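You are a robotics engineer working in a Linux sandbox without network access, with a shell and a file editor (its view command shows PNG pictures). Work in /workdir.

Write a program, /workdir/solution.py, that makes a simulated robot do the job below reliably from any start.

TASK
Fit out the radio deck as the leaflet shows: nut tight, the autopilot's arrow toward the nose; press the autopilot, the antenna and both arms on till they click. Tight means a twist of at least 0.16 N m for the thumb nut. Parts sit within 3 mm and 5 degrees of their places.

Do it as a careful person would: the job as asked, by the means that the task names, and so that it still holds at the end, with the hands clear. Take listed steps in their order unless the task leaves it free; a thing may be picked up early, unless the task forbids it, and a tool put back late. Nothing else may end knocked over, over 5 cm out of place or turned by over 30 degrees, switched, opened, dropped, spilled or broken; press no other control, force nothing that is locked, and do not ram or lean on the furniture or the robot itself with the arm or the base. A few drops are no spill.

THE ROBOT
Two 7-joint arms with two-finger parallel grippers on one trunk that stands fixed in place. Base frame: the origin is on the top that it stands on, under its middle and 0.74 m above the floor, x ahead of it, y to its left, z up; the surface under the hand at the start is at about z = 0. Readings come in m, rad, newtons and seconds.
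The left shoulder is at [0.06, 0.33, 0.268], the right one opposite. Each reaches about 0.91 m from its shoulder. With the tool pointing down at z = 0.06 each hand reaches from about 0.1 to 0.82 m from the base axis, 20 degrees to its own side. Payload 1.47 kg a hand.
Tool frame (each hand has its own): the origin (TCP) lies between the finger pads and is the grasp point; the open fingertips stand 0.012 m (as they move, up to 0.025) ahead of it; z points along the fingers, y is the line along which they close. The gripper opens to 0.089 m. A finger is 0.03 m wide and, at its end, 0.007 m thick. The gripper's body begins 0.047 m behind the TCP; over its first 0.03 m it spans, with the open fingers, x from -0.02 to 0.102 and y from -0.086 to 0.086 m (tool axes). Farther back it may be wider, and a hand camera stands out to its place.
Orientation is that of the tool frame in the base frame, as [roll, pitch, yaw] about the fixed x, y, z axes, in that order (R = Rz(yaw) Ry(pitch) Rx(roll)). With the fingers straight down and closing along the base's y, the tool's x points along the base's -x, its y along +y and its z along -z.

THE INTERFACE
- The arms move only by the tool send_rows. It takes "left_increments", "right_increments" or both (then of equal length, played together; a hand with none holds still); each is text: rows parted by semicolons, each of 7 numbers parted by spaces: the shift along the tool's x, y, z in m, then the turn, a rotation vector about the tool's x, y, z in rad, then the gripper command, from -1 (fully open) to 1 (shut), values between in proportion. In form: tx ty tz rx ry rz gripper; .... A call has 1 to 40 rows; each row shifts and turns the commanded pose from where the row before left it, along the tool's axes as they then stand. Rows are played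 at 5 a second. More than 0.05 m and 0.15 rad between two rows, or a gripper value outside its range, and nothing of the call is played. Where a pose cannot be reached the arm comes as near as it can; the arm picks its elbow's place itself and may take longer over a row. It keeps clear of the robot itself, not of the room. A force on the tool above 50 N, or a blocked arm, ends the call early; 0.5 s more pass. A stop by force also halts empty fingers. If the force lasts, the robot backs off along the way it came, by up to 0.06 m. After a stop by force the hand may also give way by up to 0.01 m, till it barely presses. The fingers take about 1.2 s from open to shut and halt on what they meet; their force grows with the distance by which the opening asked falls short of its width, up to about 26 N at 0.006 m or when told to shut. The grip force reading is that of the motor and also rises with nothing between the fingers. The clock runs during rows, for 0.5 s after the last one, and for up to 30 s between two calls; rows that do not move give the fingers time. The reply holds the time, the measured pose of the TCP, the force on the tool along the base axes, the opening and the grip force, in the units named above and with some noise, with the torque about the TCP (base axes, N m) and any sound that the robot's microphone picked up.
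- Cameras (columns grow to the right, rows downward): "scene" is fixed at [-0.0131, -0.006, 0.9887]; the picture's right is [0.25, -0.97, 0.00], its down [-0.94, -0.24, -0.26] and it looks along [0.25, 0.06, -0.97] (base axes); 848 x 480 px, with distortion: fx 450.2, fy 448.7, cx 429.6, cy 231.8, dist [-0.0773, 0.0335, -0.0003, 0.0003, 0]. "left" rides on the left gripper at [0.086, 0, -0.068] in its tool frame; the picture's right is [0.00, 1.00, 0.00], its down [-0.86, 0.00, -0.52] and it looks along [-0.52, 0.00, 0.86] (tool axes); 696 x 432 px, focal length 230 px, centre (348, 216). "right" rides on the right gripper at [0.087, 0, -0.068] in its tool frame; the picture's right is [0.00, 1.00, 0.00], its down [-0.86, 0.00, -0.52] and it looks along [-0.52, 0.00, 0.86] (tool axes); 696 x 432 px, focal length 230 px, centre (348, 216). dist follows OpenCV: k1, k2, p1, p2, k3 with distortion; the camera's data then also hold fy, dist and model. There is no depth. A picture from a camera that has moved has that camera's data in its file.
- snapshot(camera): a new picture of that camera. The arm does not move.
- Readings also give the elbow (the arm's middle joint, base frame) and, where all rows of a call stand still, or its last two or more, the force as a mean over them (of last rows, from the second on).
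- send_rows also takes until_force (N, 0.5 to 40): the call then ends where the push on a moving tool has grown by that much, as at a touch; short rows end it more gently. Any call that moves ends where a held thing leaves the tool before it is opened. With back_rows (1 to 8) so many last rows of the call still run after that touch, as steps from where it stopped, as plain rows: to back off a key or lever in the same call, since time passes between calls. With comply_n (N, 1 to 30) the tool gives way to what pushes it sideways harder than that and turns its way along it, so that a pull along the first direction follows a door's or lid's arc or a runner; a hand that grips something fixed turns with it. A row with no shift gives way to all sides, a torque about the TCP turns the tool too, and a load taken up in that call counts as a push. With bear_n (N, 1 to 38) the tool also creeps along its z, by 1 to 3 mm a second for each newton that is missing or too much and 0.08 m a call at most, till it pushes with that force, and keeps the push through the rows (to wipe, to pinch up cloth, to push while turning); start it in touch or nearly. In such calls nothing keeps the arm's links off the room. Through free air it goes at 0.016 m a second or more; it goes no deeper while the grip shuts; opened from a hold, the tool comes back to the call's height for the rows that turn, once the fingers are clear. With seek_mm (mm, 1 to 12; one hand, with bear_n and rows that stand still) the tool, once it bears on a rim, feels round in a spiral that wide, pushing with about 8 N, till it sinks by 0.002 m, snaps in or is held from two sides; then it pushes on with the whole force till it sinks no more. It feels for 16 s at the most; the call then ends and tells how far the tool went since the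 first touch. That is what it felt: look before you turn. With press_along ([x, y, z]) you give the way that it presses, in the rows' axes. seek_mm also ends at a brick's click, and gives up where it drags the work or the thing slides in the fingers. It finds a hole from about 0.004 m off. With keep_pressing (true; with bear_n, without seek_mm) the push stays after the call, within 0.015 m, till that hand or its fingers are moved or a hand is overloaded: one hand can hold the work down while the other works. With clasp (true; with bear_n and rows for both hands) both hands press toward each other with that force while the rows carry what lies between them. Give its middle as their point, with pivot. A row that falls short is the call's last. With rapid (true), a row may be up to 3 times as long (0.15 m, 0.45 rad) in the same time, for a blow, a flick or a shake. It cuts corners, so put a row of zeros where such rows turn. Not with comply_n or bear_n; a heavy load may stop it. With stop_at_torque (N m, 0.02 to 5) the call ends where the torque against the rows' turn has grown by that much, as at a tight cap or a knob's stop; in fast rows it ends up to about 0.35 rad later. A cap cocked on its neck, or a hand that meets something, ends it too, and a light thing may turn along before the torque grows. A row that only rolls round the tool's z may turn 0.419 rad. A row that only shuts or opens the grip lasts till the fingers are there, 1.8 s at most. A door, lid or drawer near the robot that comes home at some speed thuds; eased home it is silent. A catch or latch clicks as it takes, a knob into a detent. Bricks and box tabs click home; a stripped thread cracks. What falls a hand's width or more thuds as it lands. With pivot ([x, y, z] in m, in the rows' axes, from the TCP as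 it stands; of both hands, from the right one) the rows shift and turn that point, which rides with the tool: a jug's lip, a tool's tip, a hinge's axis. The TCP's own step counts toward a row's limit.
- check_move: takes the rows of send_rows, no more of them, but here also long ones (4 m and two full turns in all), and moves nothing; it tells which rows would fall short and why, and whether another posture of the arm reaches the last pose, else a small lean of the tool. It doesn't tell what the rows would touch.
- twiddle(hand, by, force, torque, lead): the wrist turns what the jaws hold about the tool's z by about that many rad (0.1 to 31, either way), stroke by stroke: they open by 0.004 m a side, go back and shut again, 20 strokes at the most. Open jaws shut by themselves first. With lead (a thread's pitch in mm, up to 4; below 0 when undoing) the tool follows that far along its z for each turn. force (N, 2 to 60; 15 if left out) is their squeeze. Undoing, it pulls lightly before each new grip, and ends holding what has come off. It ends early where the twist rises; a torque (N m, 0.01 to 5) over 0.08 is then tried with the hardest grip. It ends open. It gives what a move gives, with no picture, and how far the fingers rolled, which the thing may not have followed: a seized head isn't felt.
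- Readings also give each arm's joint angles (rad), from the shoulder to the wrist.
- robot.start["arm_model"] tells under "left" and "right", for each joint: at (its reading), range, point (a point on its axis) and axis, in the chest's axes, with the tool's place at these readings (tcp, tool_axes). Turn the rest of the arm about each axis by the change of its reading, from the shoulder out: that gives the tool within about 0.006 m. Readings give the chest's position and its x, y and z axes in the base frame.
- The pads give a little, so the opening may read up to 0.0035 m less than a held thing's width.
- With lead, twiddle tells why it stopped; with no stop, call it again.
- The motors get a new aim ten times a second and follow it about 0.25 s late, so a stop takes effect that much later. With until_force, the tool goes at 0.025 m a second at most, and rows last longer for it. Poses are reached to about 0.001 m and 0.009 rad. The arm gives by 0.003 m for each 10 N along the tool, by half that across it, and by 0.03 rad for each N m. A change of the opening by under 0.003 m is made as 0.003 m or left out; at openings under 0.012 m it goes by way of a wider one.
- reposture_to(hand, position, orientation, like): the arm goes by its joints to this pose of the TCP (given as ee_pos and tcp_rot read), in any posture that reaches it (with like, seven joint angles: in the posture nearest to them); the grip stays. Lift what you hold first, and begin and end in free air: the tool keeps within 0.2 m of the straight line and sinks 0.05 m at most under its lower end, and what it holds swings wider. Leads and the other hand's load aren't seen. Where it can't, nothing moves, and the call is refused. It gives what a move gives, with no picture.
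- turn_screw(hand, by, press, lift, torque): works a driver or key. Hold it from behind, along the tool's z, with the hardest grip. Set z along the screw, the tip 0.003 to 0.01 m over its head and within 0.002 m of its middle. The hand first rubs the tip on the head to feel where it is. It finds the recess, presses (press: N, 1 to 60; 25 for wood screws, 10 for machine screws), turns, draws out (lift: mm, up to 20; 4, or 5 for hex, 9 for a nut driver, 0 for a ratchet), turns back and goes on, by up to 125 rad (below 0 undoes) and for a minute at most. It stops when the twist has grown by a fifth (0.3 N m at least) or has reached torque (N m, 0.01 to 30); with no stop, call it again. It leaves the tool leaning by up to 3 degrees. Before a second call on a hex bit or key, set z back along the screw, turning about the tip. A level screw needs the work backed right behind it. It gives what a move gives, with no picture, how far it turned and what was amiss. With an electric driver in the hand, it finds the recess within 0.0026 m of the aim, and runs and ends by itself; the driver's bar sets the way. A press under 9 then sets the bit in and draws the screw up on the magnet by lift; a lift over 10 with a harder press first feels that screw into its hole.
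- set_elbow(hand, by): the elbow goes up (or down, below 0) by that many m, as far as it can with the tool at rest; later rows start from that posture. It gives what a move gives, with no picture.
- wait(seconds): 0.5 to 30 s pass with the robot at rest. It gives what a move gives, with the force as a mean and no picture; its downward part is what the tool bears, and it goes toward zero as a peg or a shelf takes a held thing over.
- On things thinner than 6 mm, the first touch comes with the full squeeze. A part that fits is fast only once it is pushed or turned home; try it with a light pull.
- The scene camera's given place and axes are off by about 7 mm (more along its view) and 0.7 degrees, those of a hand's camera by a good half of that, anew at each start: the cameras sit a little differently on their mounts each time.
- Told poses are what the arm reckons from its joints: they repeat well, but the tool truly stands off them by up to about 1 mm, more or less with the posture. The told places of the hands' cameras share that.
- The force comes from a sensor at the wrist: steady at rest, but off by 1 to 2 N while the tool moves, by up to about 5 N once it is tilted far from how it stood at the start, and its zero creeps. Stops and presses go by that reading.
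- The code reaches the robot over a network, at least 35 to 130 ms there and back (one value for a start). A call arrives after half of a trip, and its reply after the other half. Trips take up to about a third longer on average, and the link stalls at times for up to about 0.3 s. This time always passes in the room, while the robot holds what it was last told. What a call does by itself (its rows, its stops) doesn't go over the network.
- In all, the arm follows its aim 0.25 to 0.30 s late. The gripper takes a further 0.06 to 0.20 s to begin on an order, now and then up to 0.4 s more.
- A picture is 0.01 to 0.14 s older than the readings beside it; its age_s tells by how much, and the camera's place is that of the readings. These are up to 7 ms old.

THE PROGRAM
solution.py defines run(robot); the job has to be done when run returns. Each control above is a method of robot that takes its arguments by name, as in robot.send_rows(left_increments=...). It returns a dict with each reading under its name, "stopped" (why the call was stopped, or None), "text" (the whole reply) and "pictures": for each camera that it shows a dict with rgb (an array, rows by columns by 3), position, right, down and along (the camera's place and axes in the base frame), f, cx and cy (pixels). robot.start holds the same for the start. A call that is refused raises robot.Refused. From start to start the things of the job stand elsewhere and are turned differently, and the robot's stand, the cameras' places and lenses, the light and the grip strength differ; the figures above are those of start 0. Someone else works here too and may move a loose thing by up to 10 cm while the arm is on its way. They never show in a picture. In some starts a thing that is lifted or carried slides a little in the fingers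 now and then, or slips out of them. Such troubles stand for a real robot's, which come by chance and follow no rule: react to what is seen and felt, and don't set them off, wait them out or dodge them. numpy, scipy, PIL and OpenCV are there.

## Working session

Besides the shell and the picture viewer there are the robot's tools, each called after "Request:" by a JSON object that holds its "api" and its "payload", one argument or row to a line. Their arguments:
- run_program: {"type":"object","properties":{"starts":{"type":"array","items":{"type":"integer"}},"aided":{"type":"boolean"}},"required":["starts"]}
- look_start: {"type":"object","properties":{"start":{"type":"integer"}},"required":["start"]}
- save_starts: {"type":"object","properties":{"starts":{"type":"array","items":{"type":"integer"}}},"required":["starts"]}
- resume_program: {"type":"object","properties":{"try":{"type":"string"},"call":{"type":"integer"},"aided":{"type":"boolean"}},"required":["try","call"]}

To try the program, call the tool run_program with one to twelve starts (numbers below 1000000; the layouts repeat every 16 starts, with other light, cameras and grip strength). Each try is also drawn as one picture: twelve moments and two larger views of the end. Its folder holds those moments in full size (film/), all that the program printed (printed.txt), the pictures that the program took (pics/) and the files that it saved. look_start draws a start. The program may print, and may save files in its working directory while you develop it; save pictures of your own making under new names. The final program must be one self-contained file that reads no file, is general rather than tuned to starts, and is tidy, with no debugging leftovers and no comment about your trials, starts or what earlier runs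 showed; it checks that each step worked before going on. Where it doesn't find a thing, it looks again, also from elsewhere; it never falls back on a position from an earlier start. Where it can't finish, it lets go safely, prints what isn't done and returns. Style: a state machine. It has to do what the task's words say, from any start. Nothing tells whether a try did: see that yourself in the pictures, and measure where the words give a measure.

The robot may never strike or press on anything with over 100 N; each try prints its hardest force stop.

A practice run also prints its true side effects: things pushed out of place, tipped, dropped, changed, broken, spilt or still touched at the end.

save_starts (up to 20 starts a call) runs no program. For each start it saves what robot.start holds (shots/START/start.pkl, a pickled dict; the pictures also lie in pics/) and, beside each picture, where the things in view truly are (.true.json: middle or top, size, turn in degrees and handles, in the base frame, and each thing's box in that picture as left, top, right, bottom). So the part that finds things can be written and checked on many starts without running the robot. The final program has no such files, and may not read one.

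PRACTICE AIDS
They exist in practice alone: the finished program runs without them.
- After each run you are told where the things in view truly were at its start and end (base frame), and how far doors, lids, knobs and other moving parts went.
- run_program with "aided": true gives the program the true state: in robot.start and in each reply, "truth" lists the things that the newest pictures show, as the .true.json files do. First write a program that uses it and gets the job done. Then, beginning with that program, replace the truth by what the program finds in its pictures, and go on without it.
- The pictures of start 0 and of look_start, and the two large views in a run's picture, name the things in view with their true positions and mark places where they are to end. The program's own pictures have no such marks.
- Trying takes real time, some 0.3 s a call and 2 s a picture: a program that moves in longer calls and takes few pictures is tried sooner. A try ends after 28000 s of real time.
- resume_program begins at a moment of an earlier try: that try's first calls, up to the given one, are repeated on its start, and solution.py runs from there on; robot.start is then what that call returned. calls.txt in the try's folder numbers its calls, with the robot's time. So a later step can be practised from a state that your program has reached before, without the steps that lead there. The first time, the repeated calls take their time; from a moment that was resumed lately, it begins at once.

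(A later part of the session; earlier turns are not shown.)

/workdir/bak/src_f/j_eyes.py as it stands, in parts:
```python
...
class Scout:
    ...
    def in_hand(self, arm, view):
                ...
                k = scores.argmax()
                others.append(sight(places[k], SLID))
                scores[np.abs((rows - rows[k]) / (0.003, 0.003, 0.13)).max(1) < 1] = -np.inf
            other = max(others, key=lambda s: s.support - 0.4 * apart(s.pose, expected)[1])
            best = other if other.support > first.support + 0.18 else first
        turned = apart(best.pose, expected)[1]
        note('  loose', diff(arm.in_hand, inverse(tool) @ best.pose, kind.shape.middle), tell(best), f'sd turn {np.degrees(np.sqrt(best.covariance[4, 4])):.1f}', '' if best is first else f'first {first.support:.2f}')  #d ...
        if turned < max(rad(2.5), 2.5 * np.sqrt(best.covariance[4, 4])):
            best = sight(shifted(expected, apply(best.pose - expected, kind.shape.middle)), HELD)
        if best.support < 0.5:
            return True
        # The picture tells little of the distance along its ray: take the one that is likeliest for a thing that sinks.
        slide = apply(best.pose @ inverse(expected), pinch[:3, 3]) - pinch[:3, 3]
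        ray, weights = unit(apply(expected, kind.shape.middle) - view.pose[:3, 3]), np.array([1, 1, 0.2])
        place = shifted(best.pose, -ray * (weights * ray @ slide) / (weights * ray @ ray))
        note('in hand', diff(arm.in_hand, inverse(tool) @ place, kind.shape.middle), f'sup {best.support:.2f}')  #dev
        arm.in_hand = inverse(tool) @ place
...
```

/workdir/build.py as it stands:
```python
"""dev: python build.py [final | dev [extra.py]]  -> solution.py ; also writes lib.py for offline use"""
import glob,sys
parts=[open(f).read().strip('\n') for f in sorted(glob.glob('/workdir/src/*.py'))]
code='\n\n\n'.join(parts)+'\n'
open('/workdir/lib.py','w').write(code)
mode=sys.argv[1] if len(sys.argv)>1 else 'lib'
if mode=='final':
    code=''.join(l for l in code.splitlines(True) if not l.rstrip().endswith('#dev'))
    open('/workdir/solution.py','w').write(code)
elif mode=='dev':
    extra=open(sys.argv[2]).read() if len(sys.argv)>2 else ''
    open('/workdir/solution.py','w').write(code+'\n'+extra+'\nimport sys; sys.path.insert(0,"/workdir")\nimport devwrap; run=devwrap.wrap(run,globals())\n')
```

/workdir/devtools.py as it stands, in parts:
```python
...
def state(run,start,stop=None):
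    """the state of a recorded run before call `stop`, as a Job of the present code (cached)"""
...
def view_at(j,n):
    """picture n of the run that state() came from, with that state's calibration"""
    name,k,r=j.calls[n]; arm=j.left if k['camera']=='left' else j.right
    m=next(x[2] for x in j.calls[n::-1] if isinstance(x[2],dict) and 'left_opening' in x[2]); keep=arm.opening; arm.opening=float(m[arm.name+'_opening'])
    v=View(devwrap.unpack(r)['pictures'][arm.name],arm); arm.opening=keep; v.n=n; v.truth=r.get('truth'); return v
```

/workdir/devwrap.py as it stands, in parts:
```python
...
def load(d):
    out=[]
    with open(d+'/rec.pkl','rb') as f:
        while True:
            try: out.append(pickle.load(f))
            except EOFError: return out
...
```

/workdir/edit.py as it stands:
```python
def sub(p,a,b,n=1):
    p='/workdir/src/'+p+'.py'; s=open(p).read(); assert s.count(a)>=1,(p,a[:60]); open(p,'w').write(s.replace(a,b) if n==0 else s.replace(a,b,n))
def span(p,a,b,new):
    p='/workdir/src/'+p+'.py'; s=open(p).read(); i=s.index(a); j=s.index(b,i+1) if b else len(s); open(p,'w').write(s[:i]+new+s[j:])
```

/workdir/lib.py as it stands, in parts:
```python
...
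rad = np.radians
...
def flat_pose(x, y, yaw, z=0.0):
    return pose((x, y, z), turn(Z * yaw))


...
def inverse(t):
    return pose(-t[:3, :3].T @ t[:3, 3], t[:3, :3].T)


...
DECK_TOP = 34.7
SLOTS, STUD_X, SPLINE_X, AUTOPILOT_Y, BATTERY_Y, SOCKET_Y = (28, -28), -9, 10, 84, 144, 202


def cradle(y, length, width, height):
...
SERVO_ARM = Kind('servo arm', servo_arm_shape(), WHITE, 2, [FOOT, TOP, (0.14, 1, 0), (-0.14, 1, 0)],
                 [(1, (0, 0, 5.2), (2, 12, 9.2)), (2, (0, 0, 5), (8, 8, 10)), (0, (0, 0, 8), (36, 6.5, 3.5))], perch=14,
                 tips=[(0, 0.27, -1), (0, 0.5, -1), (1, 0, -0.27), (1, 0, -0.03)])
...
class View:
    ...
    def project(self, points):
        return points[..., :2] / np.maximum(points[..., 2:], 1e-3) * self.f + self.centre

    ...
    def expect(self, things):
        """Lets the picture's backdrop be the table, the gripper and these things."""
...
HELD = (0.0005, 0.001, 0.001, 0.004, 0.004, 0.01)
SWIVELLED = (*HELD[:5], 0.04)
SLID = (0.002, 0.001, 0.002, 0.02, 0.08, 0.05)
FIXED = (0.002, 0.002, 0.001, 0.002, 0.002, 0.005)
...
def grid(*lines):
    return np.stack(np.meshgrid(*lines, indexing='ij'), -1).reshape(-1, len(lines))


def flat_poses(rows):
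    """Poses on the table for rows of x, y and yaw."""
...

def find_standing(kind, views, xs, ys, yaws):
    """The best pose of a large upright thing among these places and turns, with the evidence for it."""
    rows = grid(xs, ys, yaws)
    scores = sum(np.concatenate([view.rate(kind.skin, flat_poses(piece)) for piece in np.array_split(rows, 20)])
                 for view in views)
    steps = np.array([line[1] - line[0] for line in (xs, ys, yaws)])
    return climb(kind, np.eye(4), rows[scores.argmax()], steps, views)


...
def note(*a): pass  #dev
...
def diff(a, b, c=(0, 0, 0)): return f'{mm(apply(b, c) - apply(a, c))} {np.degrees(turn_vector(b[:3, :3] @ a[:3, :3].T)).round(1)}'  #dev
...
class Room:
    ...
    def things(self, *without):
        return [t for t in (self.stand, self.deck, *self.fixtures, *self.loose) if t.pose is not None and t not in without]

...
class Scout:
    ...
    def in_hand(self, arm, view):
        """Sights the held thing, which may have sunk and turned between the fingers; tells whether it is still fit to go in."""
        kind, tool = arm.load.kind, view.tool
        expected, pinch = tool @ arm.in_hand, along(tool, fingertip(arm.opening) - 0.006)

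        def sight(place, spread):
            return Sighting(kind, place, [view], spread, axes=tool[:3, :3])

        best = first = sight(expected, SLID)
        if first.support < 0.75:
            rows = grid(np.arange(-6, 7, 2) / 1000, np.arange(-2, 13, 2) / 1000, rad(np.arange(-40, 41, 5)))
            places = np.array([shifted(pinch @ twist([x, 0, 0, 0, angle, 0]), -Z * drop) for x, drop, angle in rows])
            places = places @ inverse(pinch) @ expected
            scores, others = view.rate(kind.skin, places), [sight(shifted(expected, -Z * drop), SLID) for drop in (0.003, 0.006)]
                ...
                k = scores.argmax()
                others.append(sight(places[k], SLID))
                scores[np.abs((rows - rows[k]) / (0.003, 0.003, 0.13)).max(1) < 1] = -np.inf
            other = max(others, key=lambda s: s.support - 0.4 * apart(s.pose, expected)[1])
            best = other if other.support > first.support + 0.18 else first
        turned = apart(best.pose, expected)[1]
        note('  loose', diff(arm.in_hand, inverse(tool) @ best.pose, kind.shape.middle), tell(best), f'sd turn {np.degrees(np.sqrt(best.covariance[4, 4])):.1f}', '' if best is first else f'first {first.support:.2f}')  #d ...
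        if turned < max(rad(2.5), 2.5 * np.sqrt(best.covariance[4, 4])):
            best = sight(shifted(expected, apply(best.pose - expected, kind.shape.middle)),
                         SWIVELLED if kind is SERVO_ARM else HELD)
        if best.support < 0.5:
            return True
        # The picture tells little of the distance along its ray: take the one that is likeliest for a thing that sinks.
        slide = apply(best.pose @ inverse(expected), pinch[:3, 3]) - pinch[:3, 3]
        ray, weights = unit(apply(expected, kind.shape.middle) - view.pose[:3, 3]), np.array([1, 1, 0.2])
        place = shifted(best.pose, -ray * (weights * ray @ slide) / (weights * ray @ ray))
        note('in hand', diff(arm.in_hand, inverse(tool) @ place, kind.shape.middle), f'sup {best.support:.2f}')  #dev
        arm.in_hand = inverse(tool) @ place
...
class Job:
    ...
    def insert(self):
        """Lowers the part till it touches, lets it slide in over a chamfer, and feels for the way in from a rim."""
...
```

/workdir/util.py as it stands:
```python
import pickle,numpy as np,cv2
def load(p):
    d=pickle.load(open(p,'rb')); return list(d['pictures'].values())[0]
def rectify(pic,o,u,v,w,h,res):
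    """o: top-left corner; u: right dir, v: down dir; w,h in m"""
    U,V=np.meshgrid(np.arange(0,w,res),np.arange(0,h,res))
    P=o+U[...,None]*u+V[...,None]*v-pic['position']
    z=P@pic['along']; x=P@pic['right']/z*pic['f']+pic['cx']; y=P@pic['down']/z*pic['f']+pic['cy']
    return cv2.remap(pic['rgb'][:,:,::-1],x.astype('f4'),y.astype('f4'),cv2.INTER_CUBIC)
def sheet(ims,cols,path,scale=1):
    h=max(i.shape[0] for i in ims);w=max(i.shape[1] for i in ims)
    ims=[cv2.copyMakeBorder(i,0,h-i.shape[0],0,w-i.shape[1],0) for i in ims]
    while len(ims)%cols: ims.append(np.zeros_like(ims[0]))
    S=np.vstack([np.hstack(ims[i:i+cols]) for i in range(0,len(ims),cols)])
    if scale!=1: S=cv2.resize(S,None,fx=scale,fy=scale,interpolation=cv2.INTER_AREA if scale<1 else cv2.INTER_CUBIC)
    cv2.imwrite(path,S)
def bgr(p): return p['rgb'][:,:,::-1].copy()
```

```bash
cd /workdir && cat > /tmp/e.py <<'E'
from edit import *
sub('g_find',"SWIVELLED = (*HELD[:5], 0.04)\n","")
sub('g_find','''def find_standing(kind''','''def swivel(view, place):
    """How far a held servo arm is turned from this pose, told by its holes, which show even in the fingers' shade."""
    grey = np.log(view.rgb.mean(2) + 8)
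    xx, xy, yy = (ndimage.gaussian_filter(grey, 0.8, order=order) for order in ((0, 2), (1, 1), (2, 0)))
    dots = (xx + yy) / 2 - np.hypot((xx - yy) / 2, xy)
    rows = grid(np.linspace(-0.005, 0.005, 26), np.linspace(-0.0012, 0.0012, 13), rad(np.linspace(-10, 10, 41)))
    places = inverse(view.pose) @ place @ flat_poses(rows)
    pixels = view.project(SERVO_ARM_HOLES @ places[:, :3, :3].transpose(0, 2, 1) + places[:, None, :3, 3])
    darkness = cv2.remap(dots, pixels.astype(np.float32), None, cv2.INTER_CUBIC).clip(0)
    scores = np.sqrt(darkness).reshape(-1, 2, 3).mean(2).prod(1)
    yaw = rows[scores.argmax(), 2]
    rival = scores[np.abs(rows[:, 2] - yaw) > rad(3)].max()
    note(f'swivel {np.degrees(yaw):.1f} score {scores.max():.2f} rival {rival:.2f}')  #dev
    return flat_pose(0, 0, yaw if scores.max() > max(2 * rival, 0.04) else 0)


def find_standing(kind''')
sub('c_things','''SOCKET_Y = (28, -28), -9, 10, 84, 144, 202
''','''SOCKET_Y = (28, -28), -9, 10, 84, 144, 202
SERVO_ARM_HOLES = np.array([(x, 0, 10) for x in (-15, -12, -9, 9, 12, 15)]) / 1000
''')
sub('j_eyes','''        kind, tool = arm.load.kind, view.tool
''','''        kind, tool = arm.load.kind, view.tool
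        if kind is SERVO_ARM:
            arm.in_hand = arm.in_hand @ swivel(view, tool @ arm.in_hand)
''')
sub('j_eyes','''kind.shape.middle)),
                         SWIVELLED if kind is SERVO_ARM else HELD)''','''kind.shape.middle)), HELD)''')
E
./py /tmp/e.py; ./py build.py; cat > /tmp/t.py <<'E'
import sys; sys.path.insert(0,'/workdir')
from devtools import *
import json
lib.note=print
for run,s,n in ((30,42,141),(30,44,143),(24,22,200)):
    j=state(run,s,n); a=j.left; v=view_at(j,n); v.expect(j.room.things()); b=a.in_hand.copy()
    t0=time.time(); print(run,s,j.scout.in_hand(a,v),lib.diff(b,a.in_hand),time.time()-t0)
E
./py /tmp/t.py 2>&1 | cut -c1-150
```

```text
swivel -7.0 score 0.54 rival 0.10
  loose [ 1.1 -0.   0.6] [ 0.1 -0.3 -0.4] sup 0.94 agr -0.13 px 1016 share 1.00 sd [1.2 0.2 1.3] sd turn 1.3 
in hand [ 0.3 -0.   1.5] [ 0.  -0.  -0.1] sup 0.97
30 42 True [ 0.3 -0.   1.5] [-0.  -0.   6.9] 0.04115486145019531
swivel -0.5 score 0.31 rival 0.05
  loose [ 0.3 -0.2 -0. ] [-0.   0.5 -2.5] sup 0.76 agr -0.29 px 904 share 1.00 sd [1.3 0.3 1.3] sd turn 1.2 
in hand [ 0.  -1.   0.1] [-0.  0. -0.] sup 0.87
30 44 True [ 0.  -1.   0.1] [0.  0.  0.5] 0.045206546783447266
swivel -6.5 score 0.12 rival 0.02
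  loose [-0.  -0.6  0. ] [-0.  -0.3  0.7] sup 1.00 agr -0.19 px 1096 share 1.00 sd [1.3 0.2 1.3] sd turn 1.4 
in hand [ 0.  -0.5  0.1] [-0.   0.   0.2] sup 1.00
24 22 True [ 0.  -0.5  0.1] [-0.   0.   6.7] 0.044541120529174805
```

```bash
cd /workdir && cp -r src bak/src_j && ./py build.py dev
```

```text
(no output)
```

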